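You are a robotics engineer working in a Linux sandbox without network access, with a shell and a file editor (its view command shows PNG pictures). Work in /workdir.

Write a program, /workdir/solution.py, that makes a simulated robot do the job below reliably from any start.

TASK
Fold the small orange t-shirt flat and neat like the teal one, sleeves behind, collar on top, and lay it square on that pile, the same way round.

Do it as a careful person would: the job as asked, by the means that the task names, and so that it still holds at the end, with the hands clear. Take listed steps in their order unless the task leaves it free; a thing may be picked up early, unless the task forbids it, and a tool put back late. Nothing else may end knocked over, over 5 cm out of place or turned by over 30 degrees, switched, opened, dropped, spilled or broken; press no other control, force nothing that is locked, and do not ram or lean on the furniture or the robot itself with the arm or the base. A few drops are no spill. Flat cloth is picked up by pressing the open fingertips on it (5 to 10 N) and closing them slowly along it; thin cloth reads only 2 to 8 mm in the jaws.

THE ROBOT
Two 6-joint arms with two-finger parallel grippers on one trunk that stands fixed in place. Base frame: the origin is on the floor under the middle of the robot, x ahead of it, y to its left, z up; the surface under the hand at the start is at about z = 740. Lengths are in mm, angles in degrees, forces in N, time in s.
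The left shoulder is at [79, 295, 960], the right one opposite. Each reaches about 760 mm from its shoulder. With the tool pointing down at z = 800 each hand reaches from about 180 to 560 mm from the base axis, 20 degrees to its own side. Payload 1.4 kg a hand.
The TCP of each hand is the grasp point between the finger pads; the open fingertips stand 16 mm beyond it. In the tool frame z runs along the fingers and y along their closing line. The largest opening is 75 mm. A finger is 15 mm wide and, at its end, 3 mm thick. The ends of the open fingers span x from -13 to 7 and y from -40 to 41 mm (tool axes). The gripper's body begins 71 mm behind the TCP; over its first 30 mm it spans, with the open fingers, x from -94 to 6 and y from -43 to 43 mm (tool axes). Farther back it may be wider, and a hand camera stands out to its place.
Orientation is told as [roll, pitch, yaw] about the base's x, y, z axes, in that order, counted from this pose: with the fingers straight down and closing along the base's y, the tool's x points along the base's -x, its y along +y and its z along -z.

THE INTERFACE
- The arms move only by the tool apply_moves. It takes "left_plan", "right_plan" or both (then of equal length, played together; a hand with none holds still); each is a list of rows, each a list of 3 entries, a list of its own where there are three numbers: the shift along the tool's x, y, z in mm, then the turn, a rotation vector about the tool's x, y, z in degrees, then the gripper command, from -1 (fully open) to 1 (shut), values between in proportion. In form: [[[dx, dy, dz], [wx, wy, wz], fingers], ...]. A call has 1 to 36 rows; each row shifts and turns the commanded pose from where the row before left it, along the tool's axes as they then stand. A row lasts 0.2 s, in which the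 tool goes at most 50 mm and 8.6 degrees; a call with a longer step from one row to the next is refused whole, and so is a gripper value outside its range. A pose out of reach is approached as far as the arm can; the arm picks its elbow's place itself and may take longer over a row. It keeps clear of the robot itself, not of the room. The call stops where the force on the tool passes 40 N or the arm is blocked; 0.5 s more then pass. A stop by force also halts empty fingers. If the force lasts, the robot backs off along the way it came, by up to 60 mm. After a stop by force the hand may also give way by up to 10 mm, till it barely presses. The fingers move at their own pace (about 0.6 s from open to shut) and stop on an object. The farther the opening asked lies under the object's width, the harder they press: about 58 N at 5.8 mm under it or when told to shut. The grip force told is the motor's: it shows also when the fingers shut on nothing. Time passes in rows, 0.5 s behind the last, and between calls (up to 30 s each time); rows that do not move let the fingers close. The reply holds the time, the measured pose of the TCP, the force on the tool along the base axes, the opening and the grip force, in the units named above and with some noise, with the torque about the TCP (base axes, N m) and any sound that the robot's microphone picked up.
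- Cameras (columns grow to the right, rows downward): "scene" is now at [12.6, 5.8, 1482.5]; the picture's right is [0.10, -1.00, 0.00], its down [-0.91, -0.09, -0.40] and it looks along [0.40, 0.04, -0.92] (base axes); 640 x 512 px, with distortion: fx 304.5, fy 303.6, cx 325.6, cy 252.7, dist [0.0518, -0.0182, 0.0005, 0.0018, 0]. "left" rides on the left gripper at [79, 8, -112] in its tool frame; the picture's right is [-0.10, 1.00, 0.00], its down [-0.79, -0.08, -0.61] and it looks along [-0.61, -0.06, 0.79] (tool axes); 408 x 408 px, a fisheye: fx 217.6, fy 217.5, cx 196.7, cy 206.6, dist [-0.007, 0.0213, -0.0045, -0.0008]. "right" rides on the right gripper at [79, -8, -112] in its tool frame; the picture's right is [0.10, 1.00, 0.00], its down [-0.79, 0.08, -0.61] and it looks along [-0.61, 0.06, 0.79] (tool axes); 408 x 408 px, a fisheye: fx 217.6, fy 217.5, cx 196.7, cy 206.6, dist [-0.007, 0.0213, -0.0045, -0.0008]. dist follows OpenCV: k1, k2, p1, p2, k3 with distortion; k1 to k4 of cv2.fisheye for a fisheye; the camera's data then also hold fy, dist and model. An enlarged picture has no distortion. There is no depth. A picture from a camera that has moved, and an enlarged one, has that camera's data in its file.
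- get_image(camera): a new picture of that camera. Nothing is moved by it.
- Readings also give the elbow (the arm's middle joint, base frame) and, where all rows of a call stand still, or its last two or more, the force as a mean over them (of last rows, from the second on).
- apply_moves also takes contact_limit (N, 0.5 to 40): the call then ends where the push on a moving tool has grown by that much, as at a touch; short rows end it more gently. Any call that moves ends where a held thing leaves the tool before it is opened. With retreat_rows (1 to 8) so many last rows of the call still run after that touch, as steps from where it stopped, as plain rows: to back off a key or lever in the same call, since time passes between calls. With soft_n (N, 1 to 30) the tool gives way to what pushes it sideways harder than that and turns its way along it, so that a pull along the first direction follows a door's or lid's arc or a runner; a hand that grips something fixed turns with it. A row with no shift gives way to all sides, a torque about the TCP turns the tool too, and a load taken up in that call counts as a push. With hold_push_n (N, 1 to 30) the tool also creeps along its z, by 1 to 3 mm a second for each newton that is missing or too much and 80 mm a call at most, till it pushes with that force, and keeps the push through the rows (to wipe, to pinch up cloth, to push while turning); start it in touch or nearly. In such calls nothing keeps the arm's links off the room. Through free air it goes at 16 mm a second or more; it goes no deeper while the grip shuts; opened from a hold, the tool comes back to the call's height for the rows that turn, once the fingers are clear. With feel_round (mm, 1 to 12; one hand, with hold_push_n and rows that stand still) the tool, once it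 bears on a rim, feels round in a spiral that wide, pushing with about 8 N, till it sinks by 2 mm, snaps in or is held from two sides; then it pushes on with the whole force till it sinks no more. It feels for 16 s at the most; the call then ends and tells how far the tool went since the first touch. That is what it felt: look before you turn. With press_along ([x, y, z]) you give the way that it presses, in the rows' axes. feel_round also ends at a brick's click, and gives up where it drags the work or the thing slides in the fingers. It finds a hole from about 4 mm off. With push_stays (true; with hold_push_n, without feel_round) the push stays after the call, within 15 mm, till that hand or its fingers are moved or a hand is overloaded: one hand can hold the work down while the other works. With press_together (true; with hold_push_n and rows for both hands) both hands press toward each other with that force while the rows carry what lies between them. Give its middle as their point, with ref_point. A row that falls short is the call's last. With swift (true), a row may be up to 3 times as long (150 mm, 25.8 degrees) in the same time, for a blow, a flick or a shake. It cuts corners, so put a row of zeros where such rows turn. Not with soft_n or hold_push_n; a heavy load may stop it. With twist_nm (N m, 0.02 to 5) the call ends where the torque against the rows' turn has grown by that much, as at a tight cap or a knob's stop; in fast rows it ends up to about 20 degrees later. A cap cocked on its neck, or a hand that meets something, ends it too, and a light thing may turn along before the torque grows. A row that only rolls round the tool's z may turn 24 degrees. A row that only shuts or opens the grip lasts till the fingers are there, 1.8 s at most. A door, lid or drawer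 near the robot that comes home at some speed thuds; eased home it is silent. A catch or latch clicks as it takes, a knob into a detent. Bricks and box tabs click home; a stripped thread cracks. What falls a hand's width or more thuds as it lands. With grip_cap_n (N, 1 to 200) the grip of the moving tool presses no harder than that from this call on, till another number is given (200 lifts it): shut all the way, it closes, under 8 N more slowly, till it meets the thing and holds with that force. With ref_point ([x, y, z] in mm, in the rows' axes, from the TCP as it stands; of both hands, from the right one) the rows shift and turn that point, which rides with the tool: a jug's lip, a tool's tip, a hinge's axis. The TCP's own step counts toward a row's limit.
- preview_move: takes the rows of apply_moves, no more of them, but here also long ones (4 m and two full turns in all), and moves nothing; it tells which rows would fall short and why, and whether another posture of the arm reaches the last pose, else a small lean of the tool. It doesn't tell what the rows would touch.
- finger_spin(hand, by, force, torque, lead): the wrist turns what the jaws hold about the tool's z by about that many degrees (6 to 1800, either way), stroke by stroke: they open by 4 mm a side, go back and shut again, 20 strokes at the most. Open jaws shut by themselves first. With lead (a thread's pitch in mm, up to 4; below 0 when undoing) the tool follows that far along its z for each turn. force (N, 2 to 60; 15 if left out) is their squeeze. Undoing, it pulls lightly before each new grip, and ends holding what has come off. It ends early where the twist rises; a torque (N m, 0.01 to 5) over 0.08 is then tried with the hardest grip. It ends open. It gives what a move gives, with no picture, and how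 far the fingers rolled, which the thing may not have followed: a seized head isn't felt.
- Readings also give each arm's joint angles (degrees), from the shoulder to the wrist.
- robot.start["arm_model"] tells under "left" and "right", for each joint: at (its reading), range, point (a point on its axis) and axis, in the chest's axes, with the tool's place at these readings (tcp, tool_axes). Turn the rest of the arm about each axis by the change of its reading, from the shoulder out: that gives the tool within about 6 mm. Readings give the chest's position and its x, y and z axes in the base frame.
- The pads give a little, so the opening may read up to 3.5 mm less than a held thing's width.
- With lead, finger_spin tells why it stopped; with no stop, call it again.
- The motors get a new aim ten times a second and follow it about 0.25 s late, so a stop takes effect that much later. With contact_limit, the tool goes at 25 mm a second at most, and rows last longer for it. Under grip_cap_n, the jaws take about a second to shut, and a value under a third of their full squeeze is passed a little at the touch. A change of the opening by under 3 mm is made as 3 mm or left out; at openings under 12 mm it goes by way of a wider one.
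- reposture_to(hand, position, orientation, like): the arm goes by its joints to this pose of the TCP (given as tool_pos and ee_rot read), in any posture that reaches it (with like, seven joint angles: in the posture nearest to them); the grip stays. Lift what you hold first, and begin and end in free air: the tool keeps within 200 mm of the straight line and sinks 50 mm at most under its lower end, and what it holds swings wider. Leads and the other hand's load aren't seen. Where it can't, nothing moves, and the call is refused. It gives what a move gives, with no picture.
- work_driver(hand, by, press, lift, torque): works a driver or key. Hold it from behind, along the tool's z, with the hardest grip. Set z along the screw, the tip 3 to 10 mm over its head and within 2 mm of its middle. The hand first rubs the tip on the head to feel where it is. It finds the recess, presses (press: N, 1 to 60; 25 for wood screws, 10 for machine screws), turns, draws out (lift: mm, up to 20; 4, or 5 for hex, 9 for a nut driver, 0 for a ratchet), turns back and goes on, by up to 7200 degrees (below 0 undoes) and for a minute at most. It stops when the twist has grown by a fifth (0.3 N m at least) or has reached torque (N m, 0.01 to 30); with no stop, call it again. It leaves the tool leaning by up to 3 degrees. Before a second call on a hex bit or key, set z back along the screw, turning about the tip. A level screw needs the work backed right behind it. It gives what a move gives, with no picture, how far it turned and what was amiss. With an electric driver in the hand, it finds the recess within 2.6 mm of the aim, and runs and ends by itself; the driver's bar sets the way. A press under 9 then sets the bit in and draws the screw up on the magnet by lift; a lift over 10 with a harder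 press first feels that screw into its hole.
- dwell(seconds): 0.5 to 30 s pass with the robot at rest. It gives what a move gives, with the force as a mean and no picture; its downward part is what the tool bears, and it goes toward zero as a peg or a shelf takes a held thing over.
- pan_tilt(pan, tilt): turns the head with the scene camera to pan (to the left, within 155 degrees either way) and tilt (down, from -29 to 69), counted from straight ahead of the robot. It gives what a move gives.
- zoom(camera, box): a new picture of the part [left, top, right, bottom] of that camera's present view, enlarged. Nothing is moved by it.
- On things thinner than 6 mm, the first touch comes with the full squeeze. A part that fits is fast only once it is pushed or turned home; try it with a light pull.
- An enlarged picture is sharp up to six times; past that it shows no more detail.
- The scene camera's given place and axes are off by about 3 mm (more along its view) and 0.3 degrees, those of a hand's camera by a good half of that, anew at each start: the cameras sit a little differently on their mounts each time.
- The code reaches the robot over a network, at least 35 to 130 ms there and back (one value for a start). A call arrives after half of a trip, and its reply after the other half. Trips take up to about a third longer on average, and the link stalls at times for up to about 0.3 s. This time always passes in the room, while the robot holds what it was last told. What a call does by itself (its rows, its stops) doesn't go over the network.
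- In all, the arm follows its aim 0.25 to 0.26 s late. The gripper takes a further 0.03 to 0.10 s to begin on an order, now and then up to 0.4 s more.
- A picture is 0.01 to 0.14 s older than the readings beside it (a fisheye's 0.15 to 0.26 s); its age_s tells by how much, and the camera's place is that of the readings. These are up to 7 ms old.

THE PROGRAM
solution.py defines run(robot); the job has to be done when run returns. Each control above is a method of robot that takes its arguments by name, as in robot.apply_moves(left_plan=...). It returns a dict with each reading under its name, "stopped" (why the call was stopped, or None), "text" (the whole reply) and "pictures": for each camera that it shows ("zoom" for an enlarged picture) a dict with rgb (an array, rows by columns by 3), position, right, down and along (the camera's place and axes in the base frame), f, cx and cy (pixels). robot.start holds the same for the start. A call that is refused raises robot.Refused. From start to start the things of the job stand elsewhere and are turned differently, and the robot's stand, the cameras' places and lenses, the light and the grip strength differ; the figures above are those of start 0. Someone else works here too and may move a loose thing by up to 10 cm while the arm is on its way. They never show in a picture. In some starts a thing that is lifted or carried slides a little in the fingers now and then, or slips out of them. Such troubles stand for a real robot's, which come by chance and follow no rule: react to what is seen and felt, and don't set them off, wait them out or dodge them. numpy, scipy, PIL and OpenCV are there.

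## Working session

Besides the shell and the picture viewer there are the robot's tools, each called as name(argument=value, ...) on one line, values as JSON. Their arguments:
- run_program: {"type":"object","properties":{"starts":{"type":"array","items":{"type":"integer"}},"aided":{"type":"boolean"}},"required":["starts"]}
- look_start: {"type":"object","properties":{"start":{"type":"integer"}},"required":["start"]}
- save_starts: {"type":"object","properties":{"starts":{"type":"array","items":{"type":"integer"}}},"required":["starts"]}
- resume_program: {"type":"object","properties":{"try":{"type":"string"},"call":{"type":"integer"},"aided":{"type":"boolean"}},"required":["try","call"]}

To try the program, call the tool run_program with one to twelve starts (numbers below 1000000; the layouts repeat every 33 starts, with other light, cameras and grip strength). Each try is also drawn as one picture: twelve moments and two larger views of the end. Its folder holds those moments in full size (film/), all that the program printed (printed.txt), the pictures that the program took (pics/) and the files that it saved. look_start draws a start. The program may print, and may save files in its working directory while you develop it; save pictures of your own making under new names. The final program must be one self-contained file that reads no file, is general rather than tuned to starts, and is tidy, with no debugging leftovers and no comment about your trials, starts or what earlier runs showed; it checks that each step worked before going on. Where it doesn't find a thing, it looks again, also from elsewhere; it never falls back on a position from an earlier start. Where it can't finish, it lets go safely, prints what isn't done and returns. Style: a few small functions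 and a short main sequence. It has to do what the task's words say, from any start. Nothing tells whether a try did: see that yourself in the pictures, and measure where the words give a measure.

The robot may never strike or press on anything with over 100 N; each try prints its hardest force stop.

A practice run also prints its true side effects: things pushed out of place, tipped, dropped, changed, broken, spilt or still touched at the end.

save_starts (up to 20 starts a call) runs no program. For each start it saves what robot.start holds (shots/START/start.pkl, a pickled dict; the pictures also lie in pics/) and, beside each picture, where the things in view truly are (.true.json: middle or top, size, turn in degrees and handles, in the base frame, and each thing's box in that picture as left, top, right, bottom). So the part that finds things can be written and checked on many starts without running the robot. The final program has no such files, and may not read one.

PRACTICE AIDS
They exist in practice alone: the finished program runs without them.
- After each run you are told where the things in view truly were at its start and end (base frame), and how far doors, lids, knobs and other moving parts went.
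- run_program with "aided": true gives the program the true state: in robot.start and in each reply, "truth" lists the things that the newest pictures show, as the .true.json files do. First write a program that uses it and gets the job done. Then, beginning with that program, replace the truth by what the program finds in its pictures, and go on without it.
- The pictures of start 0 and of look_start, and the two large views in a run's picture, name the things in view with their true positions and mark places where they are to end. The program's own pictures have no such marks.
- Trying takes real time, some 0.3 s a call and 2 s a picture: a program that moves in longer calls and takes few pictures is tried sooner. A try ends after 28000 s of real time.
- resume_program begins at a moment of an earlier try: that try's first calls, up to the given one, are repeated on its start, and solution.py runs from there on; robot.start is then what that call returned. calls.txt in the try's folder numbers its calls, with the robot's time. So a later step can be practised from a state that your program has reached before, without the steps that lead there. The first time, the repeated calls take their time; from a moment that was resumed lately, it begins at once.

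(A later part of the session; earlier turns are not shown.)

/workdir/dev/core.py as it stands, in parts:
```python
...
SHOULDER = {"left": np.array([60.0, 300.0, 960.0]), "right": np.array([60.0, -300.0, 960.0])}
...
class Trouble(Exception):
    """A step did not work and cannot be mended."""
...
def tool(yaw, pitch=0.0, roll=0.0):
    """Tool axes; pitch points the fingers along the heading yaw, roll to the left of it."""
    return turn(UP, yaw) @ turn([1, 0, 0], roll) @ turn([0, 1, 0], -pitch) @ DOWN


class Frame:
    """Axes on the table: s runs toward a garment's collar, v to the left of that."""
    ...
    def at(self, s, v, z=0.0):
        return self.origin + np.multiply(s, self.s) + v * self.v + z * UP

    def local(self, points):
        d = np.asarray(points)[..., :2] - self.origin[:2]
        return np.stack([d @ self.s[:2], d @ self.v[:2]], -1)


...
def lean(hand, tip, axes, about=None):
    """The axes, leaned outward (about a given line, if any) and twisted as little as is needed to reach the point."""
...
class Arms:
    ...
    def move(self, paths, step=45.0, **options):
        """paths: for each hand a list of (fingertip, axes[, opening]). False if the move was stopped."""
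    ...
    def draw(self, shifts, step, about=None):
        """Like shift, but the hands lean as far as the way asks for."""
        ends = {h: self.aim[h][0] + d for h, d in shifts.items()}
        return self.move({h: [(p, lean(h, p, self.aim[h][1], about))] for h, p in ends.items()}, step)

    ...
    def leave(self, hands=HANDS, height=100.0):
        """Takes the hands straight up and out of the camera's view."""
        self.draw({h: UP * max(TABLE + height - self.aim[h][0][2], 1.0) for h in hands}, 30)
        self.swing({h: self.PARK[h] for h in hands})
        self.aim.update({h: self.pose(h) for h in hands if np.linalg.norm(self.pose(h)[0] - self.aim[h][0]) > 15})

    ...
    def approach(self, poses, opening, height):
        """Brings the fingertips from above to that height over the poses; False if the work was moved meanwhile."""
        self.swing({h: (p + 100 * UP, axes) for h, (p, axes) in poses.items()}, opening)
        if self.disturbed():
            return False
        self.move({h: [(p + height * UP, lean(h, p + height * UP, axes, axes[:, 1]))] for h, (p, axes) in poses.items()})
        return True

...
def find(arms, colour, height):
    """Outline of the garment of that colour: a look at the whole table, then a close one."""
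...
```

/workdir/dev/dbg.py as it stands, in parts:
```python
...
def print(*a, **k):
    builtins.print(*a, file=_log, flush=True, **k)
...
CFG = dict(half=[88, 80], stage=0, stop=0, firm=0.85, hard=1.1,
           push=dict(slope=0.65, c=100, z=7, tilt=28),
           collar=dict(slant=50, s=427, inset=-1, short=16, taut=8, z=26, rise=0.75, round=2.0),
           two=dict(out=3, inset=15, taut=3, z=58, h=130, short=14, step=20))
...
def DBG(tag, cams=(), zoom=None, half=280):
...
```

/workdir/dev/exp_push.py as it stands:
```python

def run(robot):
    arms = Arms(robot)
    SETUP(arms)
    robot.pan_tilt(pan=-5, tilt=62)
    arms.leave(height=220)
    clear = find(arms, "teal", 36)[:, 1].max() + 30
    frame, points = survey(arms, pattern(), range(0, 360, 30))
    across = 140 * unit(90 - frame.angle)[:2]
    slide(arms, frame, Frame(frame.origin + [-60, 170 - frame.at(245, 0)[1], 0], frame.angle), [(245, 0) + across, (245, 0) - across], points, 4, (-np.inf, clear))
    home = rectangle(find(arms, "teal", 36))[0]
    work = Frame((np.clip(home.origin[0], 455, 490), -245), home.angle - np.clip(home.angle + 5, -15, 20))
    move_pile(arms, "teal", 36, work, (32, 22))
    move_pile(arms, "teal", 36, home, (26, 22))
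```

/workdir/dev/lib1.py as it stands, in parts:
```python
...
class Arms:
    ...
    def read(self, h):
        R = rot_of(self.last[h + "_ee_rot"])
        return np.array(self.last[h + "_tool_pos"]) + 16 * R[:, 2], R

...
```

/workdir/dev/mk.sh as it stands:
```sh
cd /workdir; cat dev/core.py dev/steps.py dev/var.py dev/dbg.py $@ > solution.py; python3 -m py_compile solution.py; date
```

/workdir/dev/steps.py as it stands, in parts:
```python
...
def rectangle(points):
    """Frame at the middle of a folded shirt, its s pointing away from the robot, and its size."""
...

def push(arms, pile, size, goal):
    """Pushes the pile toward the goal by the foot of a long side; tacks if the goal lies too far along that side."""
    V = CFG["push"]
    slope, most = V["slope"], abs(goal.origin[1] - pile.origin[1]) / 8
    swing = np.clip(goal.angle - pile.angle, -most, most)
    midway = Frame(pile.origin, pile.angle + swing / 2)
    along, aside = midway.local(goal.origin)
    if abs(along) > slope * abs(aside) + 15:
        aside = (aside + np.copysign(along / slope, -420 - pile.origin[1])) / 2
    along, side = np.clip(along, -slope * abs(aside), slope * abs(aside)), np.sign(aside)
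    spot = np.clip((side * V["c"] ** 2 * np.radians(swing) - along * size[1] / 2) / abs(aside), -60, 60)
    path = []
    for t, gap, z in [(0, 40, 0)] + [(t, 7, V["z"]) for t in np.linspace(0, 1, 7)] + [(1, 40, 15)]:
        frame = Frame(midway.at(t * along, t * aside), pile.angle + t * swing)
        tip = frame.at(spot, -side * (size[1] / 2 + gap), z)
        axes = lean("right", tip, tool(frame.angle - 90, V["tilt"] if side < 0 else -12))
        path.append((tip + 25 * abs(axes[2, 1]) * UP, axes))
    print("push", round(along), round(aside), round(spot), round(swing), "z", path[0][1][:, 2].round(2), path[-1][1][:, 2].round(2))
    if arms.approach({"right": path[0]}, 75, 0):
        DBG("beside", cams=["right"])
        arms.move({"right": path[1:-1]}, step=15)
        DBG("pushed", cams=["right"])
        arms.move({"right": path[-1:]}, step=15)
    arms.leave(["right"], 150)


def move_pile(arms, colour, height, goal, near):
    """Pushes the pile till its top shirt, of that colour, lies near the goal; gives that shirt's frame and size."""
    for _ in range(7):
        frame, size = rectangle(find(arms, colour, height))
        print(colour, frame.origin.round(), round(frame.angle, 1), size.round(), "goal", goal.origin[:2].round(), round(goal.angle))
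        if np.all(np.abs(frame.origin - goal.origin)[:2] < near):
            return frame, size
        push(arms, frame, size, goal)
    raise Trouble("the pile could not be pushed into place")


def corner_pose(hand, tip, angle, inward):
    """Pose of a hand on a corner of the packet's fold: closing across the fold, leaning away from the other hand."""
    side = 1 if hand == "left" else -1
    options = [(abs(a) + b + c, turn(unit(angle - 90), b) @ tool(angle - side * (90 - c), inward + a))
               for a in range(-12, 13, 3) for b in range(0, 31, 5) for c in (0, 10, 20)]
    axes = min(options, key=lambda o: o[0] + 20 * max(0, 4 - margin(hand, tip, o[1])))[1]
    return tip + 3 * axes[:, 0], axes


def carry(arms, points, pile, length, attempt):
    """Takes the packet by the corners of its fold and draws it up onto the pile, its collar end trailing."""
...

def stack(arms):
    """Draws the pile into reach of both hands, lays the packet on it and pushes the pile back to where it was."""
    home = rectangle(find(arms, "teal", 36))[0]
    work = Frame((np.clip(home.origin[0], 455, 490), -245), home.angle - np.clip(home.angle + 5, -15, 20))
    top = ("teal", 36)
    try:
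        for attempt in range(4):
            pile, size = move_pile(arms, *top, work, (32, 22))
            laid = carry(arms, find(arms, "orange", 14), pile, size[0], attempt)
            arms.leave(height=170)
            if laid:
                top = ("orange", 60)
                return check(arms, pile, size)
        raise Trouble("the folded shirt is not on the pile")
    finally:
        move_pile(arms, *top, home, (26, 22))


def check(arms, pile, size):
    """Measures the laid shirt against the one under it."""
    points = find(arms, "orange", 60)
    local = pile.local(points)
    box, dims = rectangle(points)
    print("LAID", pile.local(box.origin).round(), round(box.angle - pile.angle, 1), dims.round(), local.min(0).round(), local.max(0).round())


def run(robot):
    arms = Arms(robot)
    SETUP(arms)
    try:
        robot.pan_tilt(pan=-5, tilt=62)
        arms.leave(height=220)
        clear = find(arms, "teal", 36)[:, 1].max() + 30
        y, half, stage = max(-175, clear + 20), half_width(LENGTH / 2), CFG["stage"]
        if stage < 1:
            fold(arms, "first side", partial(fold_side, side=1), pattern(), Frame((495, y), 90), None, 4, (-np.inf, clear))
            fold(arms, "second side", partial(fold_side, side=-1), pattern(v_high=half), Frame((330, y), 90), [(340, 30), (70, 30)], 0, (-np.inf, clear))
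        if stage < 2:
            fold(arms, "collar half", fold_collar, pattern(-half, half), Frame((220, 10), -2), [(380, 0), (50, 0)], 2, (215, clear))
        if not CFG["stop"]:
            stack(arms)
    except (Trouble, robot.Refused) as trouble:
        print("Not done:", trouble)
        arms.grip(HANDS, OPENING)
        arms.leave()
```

```bash
cd /workdir; for s in 32 18 19 25 24 15 11 5; do echo "== $s"; grep -v -E "^(\{|frame|slid|beside)" runs/041_start$s/log.txt | cut -c1-130; done
```

```text
== 32
teal [ 301. -503.  740.] -3.9 [219. 189.] goal [ 455. -245.] -5
push 134 270 -47 -1 z [ 0.01  0.21 -0.98] [ 0.02  0.21 -0.98]
pushed t=35/89 | r [ 395 -344  744] e[-4 -3 -3] F[-1  0  0] w74.8
teal [ 413. -250.  740.] -8.2 [219. 183.] goal [ 455. -245.] -5
push 17 -26 -60 1 z [-0.07 -0.46 -0.88] [-0.06 -0.47 -0.88]
pushed t=48/110 | r [ 376 -166  753] e[-4  6  3] F[1 3 1] w74.8
teal [ 425. -270.  740.] -3.8 [219. 184.] goal [ 455. -245.] -5
push 18 27 -60 -1 z [ 0.01  0.21 -0.98] [ 0.02  0.21 -0.98]
pushed t=62/133 | r [ 372 -338  744] e[-5  0 -3] F[0 0 0] w74.8
teal [ 437. -247.  740.] -4.5 [219. 184.] goal [ 455. -245.] -5
teal [ 437. -247.  740.] -4.4 [219. 184.] goal [ 301. -503.] -4
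push -117 -265 40 1 z [-0.04 -0.47 -0.88] [-0.03 -0.47 -0.88]
  stopped: stopped in row 2 (right hand): the force on the tool passed its limit at 40 N (the readings are from after the stop); t
pushed t=74/155 | r [ 489 -119  746] e[0 0 0] F[-1 -1  0] w74.8
teal [ 401. -467.  740.] 16.2 [219. 190.] goal [ 301. -503.] -4
push -49 76 51 -5 z [ 0.17  0.05 -0.98] [-0.04  0.2  -0.98]
pushed t=91/181 | r [ 412 -503  746] e[ 6 -9 -1] F[ 4 -2  2] w74.8
teal [ 365. -409.  740.] 6.9 [219. 188.] goal [ 301. -503.] -4
push -60 -93 60 -11 z [ 0.06 -0.47 -0.88] [-0.03 -0.47 -0.88]
pushed t=104/202 | r [ 382 -402  748] e[8 5 1] F[1 1 1] w74.8
teal [ 346. -495.  740.] -2.8 [219. 188.] goal [ 301. -503.] -4
push -19 29 55 -1 z [ 0.08  0.14 -0.99] [ 0.01  0.21 -0.98]
pushed t=117/222 | r [ 382 -582  747] e[  5 -12   0] F[ 3 -4  2] w74.8
teal [ 341. -476.  740.] -7.7 [219. 187.] goal [ 301. -503.] -4
push -8 13 60 3 z [ 0.03  0.21 -0.98] [ 0.02  0.21 -0.98]
pushed t=128/241 | r [ 387 -579  747] e[  1 -11   0] F[ 0 -4  0] w74.8
teal [ 341. -474.  740.] -8.1 [219. 188.] goal [ 301. -503.] -4
push -22 -33 42 4 z [-0.07 -0.46 -0.88] [-0.04 -0.47 -0.88]
pushed t=140/258 | r [ 365 -406  744] e[ 0  2 -3] F[2 1 0] w74.8
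teal [ 335. -500.  740.] -4.5 [218. 188.] goal [ 301. -503.] -4
push -15 23 60 0 z [ 0.06  0.16 -0.99] [ 0.01  0.21 -0.98]
pushed t=152/272 | r [ 377 -598  747] e[  3 -16   0] F[ 2 -4  1] w74.8
== 18
teal [ 354. -287.  740.] -11.4 [219. 183.] goal [ 455. -245.] -5
push 28 -44 -60 5 z [-0.09 -0.46 -0.88] [-0.05 -0.47 -0.88]
pushed t=33/78 | r [ 321 -220  752] e[-5 10  3] F[-1  2  3] w75.0
teal [ 371. -318.  740.] -5.3 [219. 184.] goal [ 455. -245.] -5
push 13 -20 -60 0 z [-0.04 -0.47 -0.88] [-0.04 -0.47 -0.88]
pushed t=46/97 | r [ 327 -231  747] e[-3  3 -1] F[1 1 0] w74.8
teal [ 380. -329.  740.] -5.3 [220. 184.] goal [ 455. -245.] -5
push 59 90 -59 0 z [ 0.02  0.21 -0.98] [ 0.02  0.21 -0.98]
pushed t=60/118 | r [ 376 -341  748] e[-2 -3  1] F[-1  0  2] w75.0
teal [ 429. -240.  740.] -1.2 [219. 183.] goal [ 455. -245.] -5
teal [ 429. -240.  740.] -1.2 [220. 183.] goal [ 354. -287.] -11
push -53 -81 60 -6 z [-0.01 -0.47 -0.88] [-0.06 -0.47 -0.88]
pushed t=75/146 | r [ 442 -219  745] e[ 0  7 -3] F[0 0 0] w74.8
teal [ 409. -316.  740.] 1.0 [220. 185.] goal [ 354. -287.] -11
push -19 -29 60 -4 z [ 0.01 -0.47 -0.88] [-0.02 -0.47 -0.88]
pushed t=90/169 | r [ 456 -241  745] e[ 2  7 -2] F[4 2 0] w74.8
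teal [ 401. -335.  740.] -0.0 [219. 185.] goal [ 354. -287.] -11
push -10 -16 60 -6 z [-0.   -0.47 -0.88] [-0.05 -0.47 -0.88]
pushed t=104/190 | r [ 459 -252  745] e[-1  6 -2] F[-1  1  0] w74.8
teal [ 398. -342.  740.] -2.9 [219. 185.] goal [ 354. -287.] -11
push -9 -14 60 -7 z [-0.02 -0.47 -0.88] [-0.08 -0.46 -0.88]
pushed t=118/211 | r [ 464 -262  747] e[0 5 0] F[ 0  0 -1] w74.8
teal [ 395. -349.  740.] -5.4 [220. 185.] goal [ 354. -287.] -11
push -36 56 41 -6 z [ 0.02  0.21 -0.98] [ 0.04  0.2  -0.98]
pushed t=131/233 | r [ 387 -397  744] e[-1 -3 -3] F[ 1 -1 -1] w74.8
teal [ 387. -296.  740.] -11.8 [220. 183.] goal [ 354. -287.] -11
push -17 -26 57 0 z [-0.1  -0.46 -0.88] [-0.09 -0.46 -0.88]
pushed t=144/256 | r [ 443 -226  746] e[ 2  7 -3] F[ 3  1 -1] w74.8
teal [ 380. -314.  740.] -11.3 [220. 183.] goal [ 354. -287.] -11
push -9 -13 60 0 z [-0.09 -0.46 -0.88] [-0.09 -0.46 -0.88]
pushed t=158/274 | r [ 447 -234  745] e[ 0  7 -3] F[2 2 0] w74.8
== 19
teal [ 345. -375.  740.] 25.3 [218. 189.] goal [ 455. -245.] 5
push 42 -65 -18 -16 z [ 0.2  -0.42 -0.88] [ 0.07 -0.46 -0.88]
pushed t=33/76 | r [ 369 -322  748] e[-1  5  1] F[-2  0  1] w75.0
teal [ 382. -424.  740.] 10.3 [218. 189.] goal [ 455. -245.] 5
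push 97 168 -60 -5 z [-0.04  0.2  -0.98] [-0.02  0.21 -0.98]
pushed t=48/98 | r [ 403 -355  743] e[-2 -3 -4] F[ 1 -1 -1] w75.0
teal [ 445. -265.  740.] 2.9 [218. 184.] goal [ 455. -245.] 5
teal [ 445. -265.  740.] 2.9 [218. 184.] goal [ 345. -375.] 25
push -88 -136 42 14 z [ 0.02 -0.47 -0.88] [ 0.13 -0.45 -0.88]
pushed t=63/125 | r [ 393 -302  743] e[ 0  5 -4] F[2 1 0] w75.0
teal [ 430. -397.  740.] 16.2 [218. 189.] goal [ 345. -375.] 25
push -22 -34 47 3 z [ 0.13 -0.45 -0.88] [ 0.15 -0.44 -0.88]
pushed t=77/147 | r [ 432 -321  744] e[ 1  4 -3] F[1 2 0] w75.0
teal [ 430. -426.  740.] 18.8 [218. 190.] goal [ 345. -375.] 25
push -52 80 60 6 z [ 0.21  0.06 -0.98] [-0.09  0.19 -0.98]
pushed t=91/169 | r [ 456 -446  744] e[ 6 -8 -3] F[ 3 -3  2] w75.0
teal [ 397. -370.  740.] 18.3 [217. 189.] goal [ 345. -375.] 25
push -22 -34 58 1 z [ 0.15 -0.45 -0.88] [ 0.15 -0.44 -0.88]
pushed t=104/189 | r [ 411 -290  744] e[ 1  4 -3] F[1 1 0] w75.0
teal [ 397. -401.  740.] 18.2 [218. 189.] goal [ 345. -375.] 25
push -27 42 60 3 z [ 0.06  0.14 -0.99] [-0.08  0.19 -0.98]
pushed t=117/210 | r [ 457 -452  744] e[ 8 -9 -3] F[ 5 -3  0] w75.0
teal [ 384. -379.  740.] 14.9 [218. 189.] goal [ 345. -375.] 25
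push -14 -21 57 1 z [ 0.12 -0.45 -0.88] [ 0.12 -0.45 -0.88]
pushed t=130/233 | r [ 405 -287  744] e[ 1  3 -3] F[1 2 0] w75.0
teal [ 382. -398.  740.] 15.0 [218. 189.] goal [ 345. -375.] 25
push -21 33 60 3 z [ 0.01  0.17 -0.99] [-0.06  0.2  -0.98]
pushed t=142/252 | r [ 445 -461  744] e[  5 -10  -3] F[ 3 -3  1] w75.0
== 25
teal [ 553. -479.  740.] 18.9 [218. 192.] goal [ 490. -245.] -1
push -26 241 -4 -20 z [ 0.51 -0.14 -0.85] [ 0.    0.21 -0.98]
pushed t=34/89 | r [ 501 -362  762] e[ 17 -14  15] F[ 2 -4  5] w74.4
teal [ 527. -264.  740.] -14.1 [219. 181.] goal [ 490. -245.] -1
push -17 -26 42 2 z [ 0.22 -0.36 -0.91] [ 0.12 -0.4  -0.91]
pushed t=48/110 | r [ 569 -192  754] e[3 7 5] F[0 2 0] w74.4
teal [ 517. -296.  740.] -6.9 [219. 183.] goal [ 490. -245.] -1
push -30 49 60 6 z [ 0.12  0.18 -0.98] [ 0.    0.21 -0.98]
pushed t=62/134 | r [ 549 -355  745] e[  1 -10  -2] F[ 3 -3  1] w74.4
teal [ 520. -241.  740.] -3.6 [218. 183.] goal [ 490. -245.] -1
teal [ 520. -241.  740.] -3.6 [218. 183.] goal [ 553. -479.] 19
push 1 -240 -17 22 z [ 0.06 -0.43 -0.9 ] [ 0.15 -0.44 -0.88]
pushed t=79/166 | r [ 509 -380  749] e[ 4 11  2] F[3 1 0] w74.4
teal [ 544. -471.  740.] 18.6 [219. 192.] goal [ 553. -479.] 19
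== 24
teal [ 433. -549.  740.] -5.1 [219. 189.] goal [ 455. -245.] -5
push -5 305 2 0 z [ 0.23 -0.02 -0.97] [ 0.02  0.21 -0.98]
pushed t=35/87 | r [ 445 -351  742] e[-2 -5 -5] F[ 2 -2 -1] w74.6
teal [ 455. -249.  740.] -5.0 [219. 183.] goal [ 455. -245.] -5
teal [ 455. -249.  740.] -4.9 [219. 182.] goal [ 433. -549.] -5
push 4 -301 -1 0 z [-0.04 -0.47 -0.88] [-0.04 -0.47 -0.88]
pushed t=52/114 | r [ 453 -441  759] e[12 10 12] F[0 2 4] w74.6
teal [ 453. -530.  740.] -0.0 [219. 188.] goal [ 433. -549.] -5
== 15
strays 9 t=11/18 | l [502 272 844] e[2 3 4] F[1 0 0] w0.0 | r [497 -11 844] e[-2 -1  4] F[-4 -4 -1] w0.0
teal [ 541. -338.  740.] 11.1 [219. 188.] goal [ 490. -245.] -5
push -42 97 19 -12 z [ 0.28  0.1  -0.95] [ 0.    0.21 -0.98]
pushed t=33/76 | r [ 521 -359  757] e[ 12 -12  10] F[ 4 -4  3] w74.9
teal [ 528. -266.  740.] -7.3 [219. 184.] goal [ 490. -245.] -5
push -15 -23 42 2 z [ 0.21 -0.38 -0.9 ] [ 0.11 -0.43 -0.9 ]
pushed t=48/96 | r [ 561 -187  755] e[0 5 6] F[-6 -1  1] w75.1
teal [ 525. -287.  740.] -0.2 [217. 185.] goal [ 490. -245.] -5
push -26 40 39 -5 z [ 0.13  0.18 -0.98] [ 0.02  0.21 -0.98]
pushed t=62/116 | r [ 529 -354  741] e[-1 -6 -6] F[ 4 -2  0] w75.1
teal [ 521. -263.  740.] -4.2 [218. 184.] goal [ 490. -245.] -5
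teal [ 521. -263.  740.] -4.1 [218. 184.] goal [ 540. -338.] 11
push 19 -75 -44 9 z [-0.03 -0.47 -0.88] [ 0.04 -0.47 -0.88]
pushed t=76/142 | r [ 488 -233  745] e[ 1 11 -2] F[0 0 0] w75.1
teal [ 538. -332.  740.] 5.6 [219. 187.] goal [ 540. -338.] 11
== 11
teal [ 332. -451.  740.] 18.8 [218. 189.] goal [ 455. -245.] -1
push 137 210 -60 -20 z [-0.07  0.2  -0.98] [ 0.    0.21 -0.98]
pushed t=32/82 | r [ 370 -327  744] e[-3 -4 -3] F[ 1 -1  0] w74.7
teal [ 415. -227.  740.] -1.1 [218. 182.] goal [ 455. -245.] -1
push 26 -39 -59 0 z [-0.01 -0.47 -0.88] [-0.01 -0.47 -0.88]
pushed t=46/101 | r [ 376 -160  753] e[-7  8  3] F[2 3 2] w75.1
teal [ 433. -263.  740.] 6.1 [218. 184.] goal [ 455. -245.] -1
teal [ 433. -263.  740.] 6.2 [218. 185.] goal [ 333. -451.] 19
push -122 -188 48 13 z [ 0.05 -0.47 -0.88] [ 0.15 -0.44 -0.88]
pushed t=63/133 | r [ 372 -360  747] e[4 4 0] F[3 2 1] w74.7
teal [ 391. -462.  740.] 19.9 [218. 190.] goal [ 333. -451.] 19
push -36 55 58 -1 z [ 0.16  0.05 -0.99] [-0.07  0.2  -0.98]
pushed t=75/155 | r [ 426 -502  741] e[-1 -3 -6] F[ 2 -2  0] w74.7
teal [ 365. -418.  740.] 17.9 [218. 189.] goal [ 333. -451.] 19
push -28 -43 58 1 z [ 0.14 -0.45 -0.88] [ 0.15 -0.44 -0.88]
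pushed t=88/176 | r [ 376 -349  747] e[1 4 0] F[ 3  2 -1] w74.7
teal [ 360. -459.  740.] 16.8 [217. 189.] goal [ 333. -451.] 19
push -10 15 60 1 z [ 0.08  0.1  -0.99] [ 0.02  0.14 -0.99]
pushed t=100/195 | r [ 431 -527  742] e[-2 -1 -5] F[ 3 -2 -2] w74.7
teal [ 354. -448.  740.] 17.3 [218. 189.] goal [ 333. -451.] 19
== 5
teal [ 420. -557.  740.] 19.3 [219. 193.] goal [ 455. -245.] -1
push 85 303 -39 -20 z [ 0.24 -0.13 -0.96] [ 0.    0.21 -0.98]
pushed t=33/87 | r [ 418 -358  744] e[  3 -10  -3] F[ 0 -1 -1] w74.5
teal [ 435. -264.  740.] -4.2 [220. 184.] goal [ 455. -245.] -1
teal [ 435. -264.  740.] -4.2 [220. 184.] goal [ 420. -557.] 19
push -53 -289 3 24 z [-0.03 -0.47 -0.88] [ 0.16 -0.44 -0.88]
pushed t=51/113 | r [ 399 -459  751] e[9 4 4] F[1 1 1] w74.5
teal [ 452. -543.  740.] 25.7 [219. 194.] goal [ 420. -557.] 19
push -17 27 52 -2 z [ 0.46 -0.19 -0.87] [ 0.36 -0.12 -0.92]
pushed t=63/136 | r [ 520 -603  752] e[ 6 -3 -1] F[ 5 -4  1] w74.5
teal [ 439. -520.  740.] 21.9 [219. 193.] goal [ 420. -557.] 19
push -18 -28 60 -3 z [ 0.18 -0.44 -0.88] [ 0.16 -0.44 -0.88]
pushed t=76/156 | r [ 454 -433  749] e[0 3 2] F[-1  1  1] w74.5
teal [ 438. -538.  740.] 20.3 [219. 193.] goal [ 420. -557.] 19
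```

```bash
cd /workdir/dev; python3 - <<'E'
s=open('steps.py').read()
old=s[s.index('def push(arms'):s.index('def corner_pose')]
new='''def push(arms, pile, size, goal):
    """Pushes the pile toward the goal with both open fingers at the foot of a long side, or else of an end."""
    V = CFG["push"]
    most = abs(goal.origin[1] - pile.origin[1]) / 8
    swing = np.clip(goal.angle - pile.angle, -most, most)
    along, aside = Frame(pile.origin, pile.angle + swing / 2).local(goal.origin)
    if along < -22 - abs(aside) / 15 or abs(aside) < min(abs(along), 25):
        facing, swing, ahead, across = 0 if along > 0 else 180, 0.0, abs(along), 0.0
    else:
        facing, ahead = 90 * np.sign(aside), abs(aside)
        across = -np.sign(aside) * np.clip(1.2 * along, -0.6 * ahead, 0.6 * ahead)
    depth, width = size[::-1] / 2 if facing % 180 else size / 2
    spot = np.clip(-(across * depth + V["c"] ** 2 * np.radians(swing)) / ahead, 50 - width, width - 50)
    midway, path = Frame(pile.origin, pile.angle + facing + swing / 2), []
    for t, gap, z in [(0, 40, 0)] + [(t, 7, V["z"]) for t in np.linspace(0, 1, 7)] + [(1, 40, 15)]:
        frame = Frame(midway.at(t * ahead, t * across), pile.angle + facing + t * swing)
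        tip = frame.at(-depth - gap, spot, z)
        axes = tool(pile.angle + t * swing - facing % 180, V["tilt"] if facing == -90 else -V["tilt"])
        path.append((tip, lean("right", tip, axes, axes[:, 1])))
    print("push", facing, round(ahead), round(across), round(spot), round(swing), "z", path[0][1][:, 2].round(2), path[1][1][:, 2].round(2), path[-1][1][:, 2].round(2))
    if arms.approach({"right": path[0]}, 75, 0):
        DBG("beside", cams=["right"])
        arms.move({"right": path[1:-1]}, step=15)
        DBG("pushed", cams=["right"])
        arms.move({"right": path[-1:]}, step=15)
    arms.leave(["right"], 150)


def move_pile(arms, colour, height, goal, near):
    """Pushes the pile till its top shirt, of that colour, lies near the goal; gives that shirt's frame and size."""
    for _ in range(7):
        frame, size = rectangle(find(arms, colour, height))
        print(colour, frame.origin.round(), round(frame.angle, 1), size.round(), "goal", goal.origin[:2].round(), round(goal.angle))
        if np.linalg.norm(frame.origin - goal.origin) < near:
            return frame, size
        push(arms, frame, size, goal)
    raise Trouble("the pile could not be pushed into place")


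'''
s=s.replace(old,new)
s=s.replace("np.clip(home.origin[0], 455, 490), -245","np.clip(home.origin[0], 455, 525), -245").replace("*top, work, (32, 22))","*top, work, 28)").replace("*top, home, (26, 22))","*top, home, 28)")
open('steps.py','w').write(s)
s=open('exp_push.py').read()
s=s.replace("455, 490","455, 525").replace("work, (32, 22))","work, 28)").replace("home, (26, 22))","home, 28)")
open('exp_push.py','w').write(s)
s=open('dbg.py').read()
s=s.replace("push=dict(slope=0.65, c=100, z=7, tilt=28)","push=dict(c=95, z=7, tilt=10)")
open('dbg.py','w').write(s)
E
cd ..; bash dev/mk.sh dev/exp_push.py
```

```text
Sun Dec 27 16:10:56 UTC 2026
```

run_program(starts=[32,18,19,25,15,5])

```text
start 32: the program ran to its end; ended at 73 s after 57 calls; force stops 0; side effects: none; picture: runs/042_start32/film.png
truly, at the start (base frame, mm): small orange t-shirt middle [429.0, -59.0, 742.0], its own corners (two of the hem, then the upper outer ends) [[671.0, 92.0, 742.0], [649.0, -240.0, 742.0], [297.0, -303.0, 743.0], [331.0, 201.0, 743.0]], the middle of its top edge [227.0, -45.0, 742.0], 100% lying open; folded teal t-shirt middle [307.0, -510.0, 771.0], turned 87.0 degrees; folded yellow t-shirt middle [297.0, -498.0, 750.0], turned 84.0 degrees
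truly, at the end (base frame, mm): small orange t-shirt middle [370.0, 156.0, 742.0], its own corners (two of the hem, then the upper outer ends) [[607.0, 312.0, 742.0], [590.0, -21.0, 742.0], [251.0, -91.0, 742.0], [269.0, 412.0, 741.0]], the middle of its top edge [172.0, 164.0, 742.0], 100% lying open; folded teal t-shirt middle [311.0, -510.0, 771.0], turned 91.0 degrees; folded yellow t-shirt middle [304.0, -491.0, 750.0], turned 88.0 degrees

start 18: the program ran to its end; ended at 81 s after 68 calls; force stops 1, the hardest at 40 N; side effects: none; picture: runs/042_start18/film.png
truly, at the start (base frame, mm): small orange t-shirt middle [445.0, 132.0, 742.0], its own corners (two of the hem, then the upper outer ends) [[654.0, 326.0, 742.0], [695.0, -5.0, 742.0], [362.0, -133.0, 743.0], [300.0, 368.0, 743.0]], the middle of its top edge [244.0, 107.0, 742.0], 100% lying open; folded teal t-shirt middle [355.0, -295.0, 771.0], turned 78.0 degrees; folded yellow t-shirt middle [347.0, -282.0, 750.0], turned 76.0 degrees
truly, at the end (base frame, mm): small orange t-shirt middle [390.0, 161.0, 742.0], its own corners (two of the hem, then the upper outer ends) [[591.0, 358.0, 742.0], [635.0, 28.0, 742.0], [328.0, -102.0, 742.0], [245.0, 393.0, 741.0]], the middle of its top edge [196.0, 131.0, 742.0], 100% lying open; folded teal t-shirt middle [367.0, -296.0, 771.0], turned 86.0 degrees

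start 19: the program ran to its end; ended at 94 s after 79 calls; force stops 0; side effects: none; picture: runs/042_start19/film.png
truly, at the start (base frame, mm): small orange t-shirt middle [440.0, 53.0, 742.0], its own corners (two of the hem, then the upper outer ends) [[666.0, 226.0, 742.0], [677.0, -107.0, 742.0], [333.0, -203.0, 743.0], [317.0, 301.0, 743.0]], the middle of its top edge [237.0, 46.0, 742.0], 100% lying open; folded teal t-shirt middle [355.0, -374.0, 771.0], turned 115.0 degrees; folded yellow t-shirt middle [343.0, -369.0, 750.0], turned 113.0 degrees
truly, at the end (base frame, mm): small orange t-shirt middle [379.0, 168.0, 742.0], its own corners (two of the hem, then the upper outer ends) [[600.0, 345.0, 742.0], [617.0, 13.0, 742.0], [276.0, -89.0, 741.0], [260.0, 415.0, 742.0]], the middle of its top edge [179.0, 160.0, 742.0], 100% lying open; folded teal t-shirt middle [353.0, -383.0, 771.0], turned 104.0 degrees; folded yellow t-shirt middle [341.0, -374.0, 750.0], turned 104.0 degrees

start 25: the program ran to its end; ended at 69 s after 57 calls; force stops 1, the hardest at 40 N; side effects: none; picture: runs/042_start25/film.png
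truly, at the start (base frame, mm): small orange t-shirt middle [511.0, -51.0, 742.0], its own corners (two of the hem, then the upper outer ends) [[764.0, 81.0, 742.0], [717.0, -249.0, 742.0], [362.0, -285.0, 743.0], [433.0, 215.0, 743.0]], the middle of its top edge [310.0, -23.0, 742.0], 100% lying open; folded teal t-shirt middle [558.0, -482.0, 771.0], turned 110.0 degrees; folded yellow t-shirt middle [545.0, -480.0, 750.0], turned 107.0 degrees
truly, at the end (base frame, mm): small orange t-shirt middle [453.0, 157.0, 742.0], its own corners (two of the hem, then the upper outer ends) [[694.0, 295.0, 742.0], [659.0, -37.0, 742.0], [317.0, -75.0, 741.0], [375.0, 422.0, 742.0]], the middle of its top edge [258.0, 183.0, 742.0], 100% lying open

start 15: the program ran to its end; ended at 54 s after 46 calls; force stops 0; side effects: none; picture: runs/042_start15/film.png
truly, at the start (base frame, mm): small orange t-shirt middle [520.0, 131.0, 742.0], its own corners (two of the hem, then the upper outer ends) [[713.0, 341.0, 742.0], [781.0, 15.0, 742.0], [459.0, -140.0, 743.0], [356.0, 355.0, 743.0]], the middle of its top edge [321.0, 90.0, 742.0], 100% lying open; folded teal t-shirt middle [552.0, -340.0, 771.0], turned 101.0 degrees; folded yellow t-shirt middle [539.0, -341.0, 750.0], turned 99.0 degrees
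truly, at the end (base frame, mm): small orange t-shirt middle [463.0, 171.0, 742.0], its own corners (two of the hem, then the upper outer ends) [[647.0, 387.0, 742.0], [725.0, 63.0, 742.0], [412.0, -100.0, 742.0], [299.0, 391.0, 741.0]], the middle of its top edge [269.0, 126.0, 742.0], 100% lying open

start 5: the program ran to its end; ended at 70 s after 57 calls; force stops 0; side effects: none; picture: runs/042_start5/film.png
truly, at the start (base frame, mm): small orange t-shirt middle [420.0, -47.0, 742.0], its own corners (two of the hem, then the upper outer ends) [[676.0, 78.0, 742.0], [620.0, -250.0, 742.0], [265.0, -277.0, 743.0], [349.0, 221.0, 743.0]], the middle of its top edge [220.0, -13.0, 742.0], 100% lying open; folded teal t-shirt middle [420.0, -565.0, 771.0], turned 110.0 degrees; folded yellow t-shirt middle [407.0, -564.0, 750.0], turned 107.0 degrees
truly, at the end (base frame, mm): small orange t-shirt middle [359.0, 160.0, 742.0], its own corners (two of the hem, then the upper outer ends) [[613.0, 285.0, 742.0], [556.0, -43.0, 742.0], [209.0, -70.0, 741.0], [291.0, 427.0, 742.0]], the middle of its top edge [162.0, 193.0, 742.0], 100% lying open; folded teal t-shirt middle [440.0, -563.0, 771.0], turned 110.0 degrees; folded yellow t-shirt middle [429.0, -552.0, 750.0], turned 110.0 degrees
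```

```bash
cd /workdir; for s in 32 18 19 25 15 5; do echo "== $s"; grep -v -E "^(\{|frame|slid|beside)" runs/042_start$s/log.txt | cut -c1-130; done
```

```text
== 32
teal [ 301. -503.  740.] -3.9 [219. 189.] goal [ 455. -245.] -5
push 90.0 270 -160 57 -1 z [ 0.01  0.17 -0.98] [ 0.01  0.17 -0.98] [ 0.02  0.17 -0.98]
pushed t=34/122 | r [ 414 -347  747] e[-2 -4  0] F[-1  0  1] w74.8
teal [ 432. -249.  740.] -6.5 [219. 183.] goal [ 455. -245.] -5
teal [ 432. -249.  740.] -6.4 [219. 183.] goal [ 301. -503.] -4
push 180 108 0 0 0 z [ 0.21 -0.02 -0.98] [ 0.07 -0.01 -1.  ] [-0.17  0.02 -0.98]
pushed t=49/146 | r [ 453 -254  744] e[12 -4 -3] F[4 0 1] w74.8
teal [ 332. -235.  740.] -7.7 [220. 183.] goal [ 301. -503.] -4
push -90.0 270 -5 -1 4 z [-0.02 -0.17 -0.98] [-0.02 -0.17 -0.98] [-0.01 -0.17 -0.98]
pushed t=67/164 | r [ 312 -394  748] e[ 5 11  1] F[0 4 6] w74.8
teal [ 305. -504.  740.] 0.6 [219. 189.] goal [ 301. -503.] -4
== 18
teal [ 354. -287.  740.] -11.5 [219. 183.] goal [ 455. -245.] -5
push 90.0 57 -34 40 5 z [ 0.03  0.17 -0.98] [ 0.03  0.17 -0.98] [ 0.02  0.17 -0.98]
pushed t=32/93 | r [ 346 -331  747] e[ 0 -2  0] F[-3  0  1] w74.8
teal [ 375. -232.  740.] -7.5 [220. 182.] goal [ 455. -245.] -5
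push 0 81 0 0 0 z [-0.17  0.02 -0.98] [-0.17  0.02 -0.98] [-0.17  0.02 -0.98]
  stopped: stopped in row 3 (right hand): the force on the tool passed its limit at 40 N (the readings are from after the stop); t
pushed t=44/112 | r [ 320 -226  758] e[-19   1  11] F[-3  0  4] w74.8
teal [ 465. -246.  740.] -6.9 [220. 183.] goal [ 455. -245.] -5
teal [ 465. -246.  740.] -6.8 [220. 183.] goal [ 354. -287.] -11
push 180 104 0 0 0 z [ 0.31 -0.04 -0.95] [ 0.21 -0.02 -0.98] [-0.07  0.01 -1.  ]
pushed t=59/141 | r [ 484 -251  743] e[ 6 -3 -4] F[4 0 0] w74.8
teal [ 367. -231.  740.] -6.7 [220. 183.] goal [ 354. -287.] -11
push -90.0 57 -6 22 -5 z [-0.02 -0.17 -0.98] [-0.02 -0.17 -0.98] [-0.03 -0.17 -0.98]
pushed t=74/156 | r [ 397 -186  750] e[3 9 3] F[2 1 0] w74.8
teal [ 366. -288.  740.] -3.7 [220. 184.] goal [ 354. -287.] -11
== 19
teal [ 345. -375.  740.] 25.3 [218. 189.] goal [ 455. -245.] 5
push 90.0 91 -55 59 -16 z [-0.07  0.16 -0.98] [-0.07  0.16 -0.98] [-0.03  0.17 -0.98]
pushed t=32/86 | r [ 325 -385  743] e[-2 -4 -4] F[ 2 -2  0] w75.0
teal [ 361. -289.  740.] 12.1 [218. 186.] goal [ 455. -245.] 5
push 90.0 28 -17 59 -5 z [-0.04  0.17 -0.98] [-0.04  0.17 -0.98] [-0.02  0.17 -0.98]
pushed t=44/103 | r [ 324 -368  745] e[-1 -3 -2] F[ 1 -1  0] w75.0
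teal [ 364. -274.  740.] 10.5 [217. 186.] goal [ 455. -245.] 5
push 0 95 0 0 0 z [-0.17 -0.03 -0.98] [-0.17 -0.03 -0.98] [-0.17 -0.03 -0.98]
pushed t=57/131 | r [ 325 -280  757] e[-18  -3  10] F[-4 -2  4] w75.0
teal [ 460. -262.  740.] 6.1 [217. 185.] goal [ 455. -245.] 5
teal [ 460. -262.  740.] 6.1 [217. 185.] goal [ 345. -375.] 25
push 180 138 0 0 0 z [ 0.31  0.03 -0.95] [ 0.17  0.02 -0.98] [-0.17 -0.02 -0.98]
pushed t=72/150 | r [ 444 -263  743] e[ 6  2 -4] F[4 1 1] w75.0
teal [ 315. -263.  740.] 0.7 [218. 184.] goal [ 345. -375.] 25
push -90.0 114 17 -33 14 z [ 0.   -0.17 -0.98] [ 0.   -0.17 -0.98] [ 0.04 -0.17 -0.98]
pushed t=88/165 | r [ 289 -279  749] e[-1  7  2] F[0 2 3] w75.0
teal [ 342. -384.  740.] 14.3 [218. 189.] goal [ 345. -375.] 25
== 25
teal [ 553. -479.  740.] 18.8 [219. 192.] goal [ 525. -245.] -1
push 90.0 235 -10 18 -20 z [ 0.19 -0.56 -0.81] [ 0.16 -0.47 -0.87] [ 0.    0.17 -0.98]
  stopped: stopped in row 17 (right hand): the force on the tool passed its limit at 40 N (the readings are from after the stop); 
pushed t=33/89 | r [ 530 -435  745] e[0 0 0] F[ 3 -1  0] w74.4
teal [ 536. -279.  740.] -6.8 [219. 183.] goal [ 525. -245.] -1
push 90.0 33 16 -60 4 z [-0.05 -0.4  -0.91] [-0.03 -0.27 -0.96] [-0.01 -0.31 -0.95]
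  !! margin right [ 580. -416.  740.] 510.0 [ 77.  31.  71. -24. -88.]
  !! margin right [ 583. -383.  747.] 512.0 [ 77.  29.  73. -16. -89.]
pushed t=46/109 | r [ 579 -347  748] e[ 2 -1  1] F[ 6 -1 -1] w74.4
teal [ 538. -235.  740.] -3.0 [219. 183.] goal [ 525. -245.] -1
teal [ 538. -235.  740.] -3.0 [219. 183.] goal [ 553. -479.] 19
push -90.0 244 -23 -6 22 z [-0.01 -0.17 -0.98] [-0.01 -0.17 -0.98] [ 0.06 -0.16 -0.98]
pushed t=63/140 | r [ 514 -374  752] e[ 2 14  5] F[2 2 3] w74.4
teal [ 555. -473.  740.] 17.0 [219. 192.] goal [ 553. -479.] 19
== 15
strays 15 t=11/21 | l [501 272 844] e[2 3 4] F[-3  0  0] w0.0 | r [497 -11 845] e[-2  0  5] F[-4 -4 -1] w0.0
teal [ 540. -338.  740.] 11.1 [219. 188.] goal [ 525. -245.] -5
push 90.0 94 8 11 -12 z [ 0.04 -0.2  -0.98] [ 0.02 -0.1  -0.99] [ 0.    0.17 -0.98]
pushed t=33/82 | r [ 509 -353  740] e[-2 -7 -7] F[ 3 -2 -1] w75.1
teal [ 542. -261.  740.] -3.9 [219. 184.] goal [ 525. -245.] -5
teal [ 542. -261.  740.] -3.9 [219. 184.] goal [ 540. -338.] 11
push -90.0 77 -3 -16 10 z [-0.01 -0.17 -0.98] [-0.01 -0.17 -0.98] [ 0.02 -0.17 -0.98]
pushed t=47/102 | r [ 513 -232  748] e[-1  9  1] F[0 1 0] w75.1
teal [ 549. -339.  740.] 9.1 [218. 188.] goal [ 540. -338.] 11
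== 5
teal [ 420. -557.  740.] 19.3 [219. 193.] goal [ 455. -245.] -1
push 90.0 303 -102 43 -20 z [ 0.09 -0.26 -0.96] [ 0.05 -0.13 -0.99] [ 0.    0.17 -0.98]
pushed t=33/93 | r [ 429 -353  744] e[ 1 -8 -3] F[ 0 -1 -1] w74.5
teal [ 446. -258.  740.] -4.5 [219. 184.] goal [ 455. -245.] -1
teal [ 446. -258.  740.] -4.5 [219. 184.] goal [ 420. -557.] 19
push 180 64 0 0 0 z [ 0.24 -0.02 -0.97] [ 0.14 -0.01 -0.99] [ 0. -0. -1.]
pushed t=47/118 | r [ 507 -265  752] e[ 8 -3  5] F[-4  0  0] w74.5
teal [ 385. -248.  740.] -8.2 [220. 184.] goal [ 420. -557.] 19
push -90.0 312 7 -16 27 z [-0.02 -0.17 -0.98] [-0.02 -0.17 -0.98] [ 0.06 -0.16 -0.98]
pushed t=65/145 | r [ 371 -464  748] e[-2  6  1] F[-2  2  1] w74.5
teal [ 440. -555.  740.] 19.9 [219. 194.] goal [ 420. -557.] 19
```

```bash
cd /workdir/dev; python3 - <<'E'
s=open('steps.py').read()
s=s.replace('''    for t, gap, z in [(0, 40, 0)] + [(t, 7, V["z"]) for t in np.linspace(0, 1, 7)] + [(1, 40, 15)]:
        frame = Frame(midway.at(t * ahead, t * across), pile.angle + facing + t * swing)
        tip = frame.at(-depth - gap, spot, z)
''','''    for t, gap, z in [(0, 55, -3)] + [(t, 8, 5) for t in np.linspace(0, 1, 7)] + [(1, 40, 15)]:
        frame = Frame(midway.at(t * ahead, t * across), pile.angle + facing + t * swing)
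        tip = frame.at(-depth - gap, spot, z)
        tip[2] += np.linalg.norm((tip - SHOULDER["right"])[:2]) / 70
''')
s=s.replace('arms.move({"right": path[1:-1]}, step=15)','arms.move({"right": path[1:-1]}, step=15, contact_limit=18)')
s=s.replace('''        arms.move({"right": path[-1:]}, step=15)''','''        arms.draw({"right": path[-1][0] - path[-2][0]}, 15)''')
old=s[s.index('def stack(arms'):s.index('def run(robot')]
new='''def stack(arms):
    """Pushes the pile into reach of both hands, lays the packet on it and pushes the pile back to where it was."""
    home = rectangle(find(arms, "teal", 36))[0]
    work = Frame((np.clip(home.origin[0], 455, 525), -245), home.angle - np.clip(home.angle + 5, -15, 20))
    top = ("teal", 36)
    try:
        for attempt in range(4):
            pile, size = move_pile(arms, *top, work, 28)
            laid = carry(arms, find(arms, "orange", 14), pile, size[0], attempt)
            arms.leave(height=170)
            if laid:
                top = ("orange", 60)
                box = check(arms, pile, size)
                home = Frame(home.at(*pile.local(box.origin)), home.angle + box.angle - pile.angle)
                return
        raise Trouble("the folded shirt is not on the pile")
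    finally:
        move_pile(arms, *top, home, 28)


def check(arms, pile, size):
    """Measures the laid shirt against the one under it."""
    points = find(arms, "orange", 60)
    local = pile.local(points)
    box, dims = rectangle(points)
    print("LAID", pile.local(box.origin).round(), round(box.angle - pile.angle, 1), dims.round(), local.min(0).round(), local.max(0).round())
    return box


'''
s=s.replace(old,new)
open('steps.py','w').write(s)
E
cat > var.py <<'E'
_A_ = dict(half=[86, 84])
_H = dict(two=dict(h=105))
VAR = {33: {}, 35: _H, 38: _A_, 39: {**_A_, **_H}, 44: {}, 47: _H, 49: _A_, 51: {**_A_, **_H}, 54: {}, 57: _H, 58: _A_, 65: {**_A_, **_H}}
E
cat > res.py <<'E'
# usage: res.py run [pattern]: short logs
import sys,glob,re
pat=sys.argv[2] if len(sys.argv)>2 else r"^(\{|frame|packet|LAID|Not|  |strays|teal|orange)"
for d in sorted(glob.glob(f'/workdir/runs/{sys.argv[1]}_start*'),key=lambda d:int(d.split('start')[-1])):
    print('==',d.split('start')[-1])
    for l in open(d+'/log.txt'):
        l=l.rstrip()
        if l.startswith('lifted') and 'lifted' not in pat: print('   w',re.findall(r'w([\d.]+)',l), l.split(' t=')[0][7:])
        elif re.search(pat,l): print(re.sub(r' +',' ',l.replace(' 740.',''))[:150])
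E
cd ..; bash dev/mk.sh
```

```text
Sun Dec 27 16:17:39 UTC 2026
```

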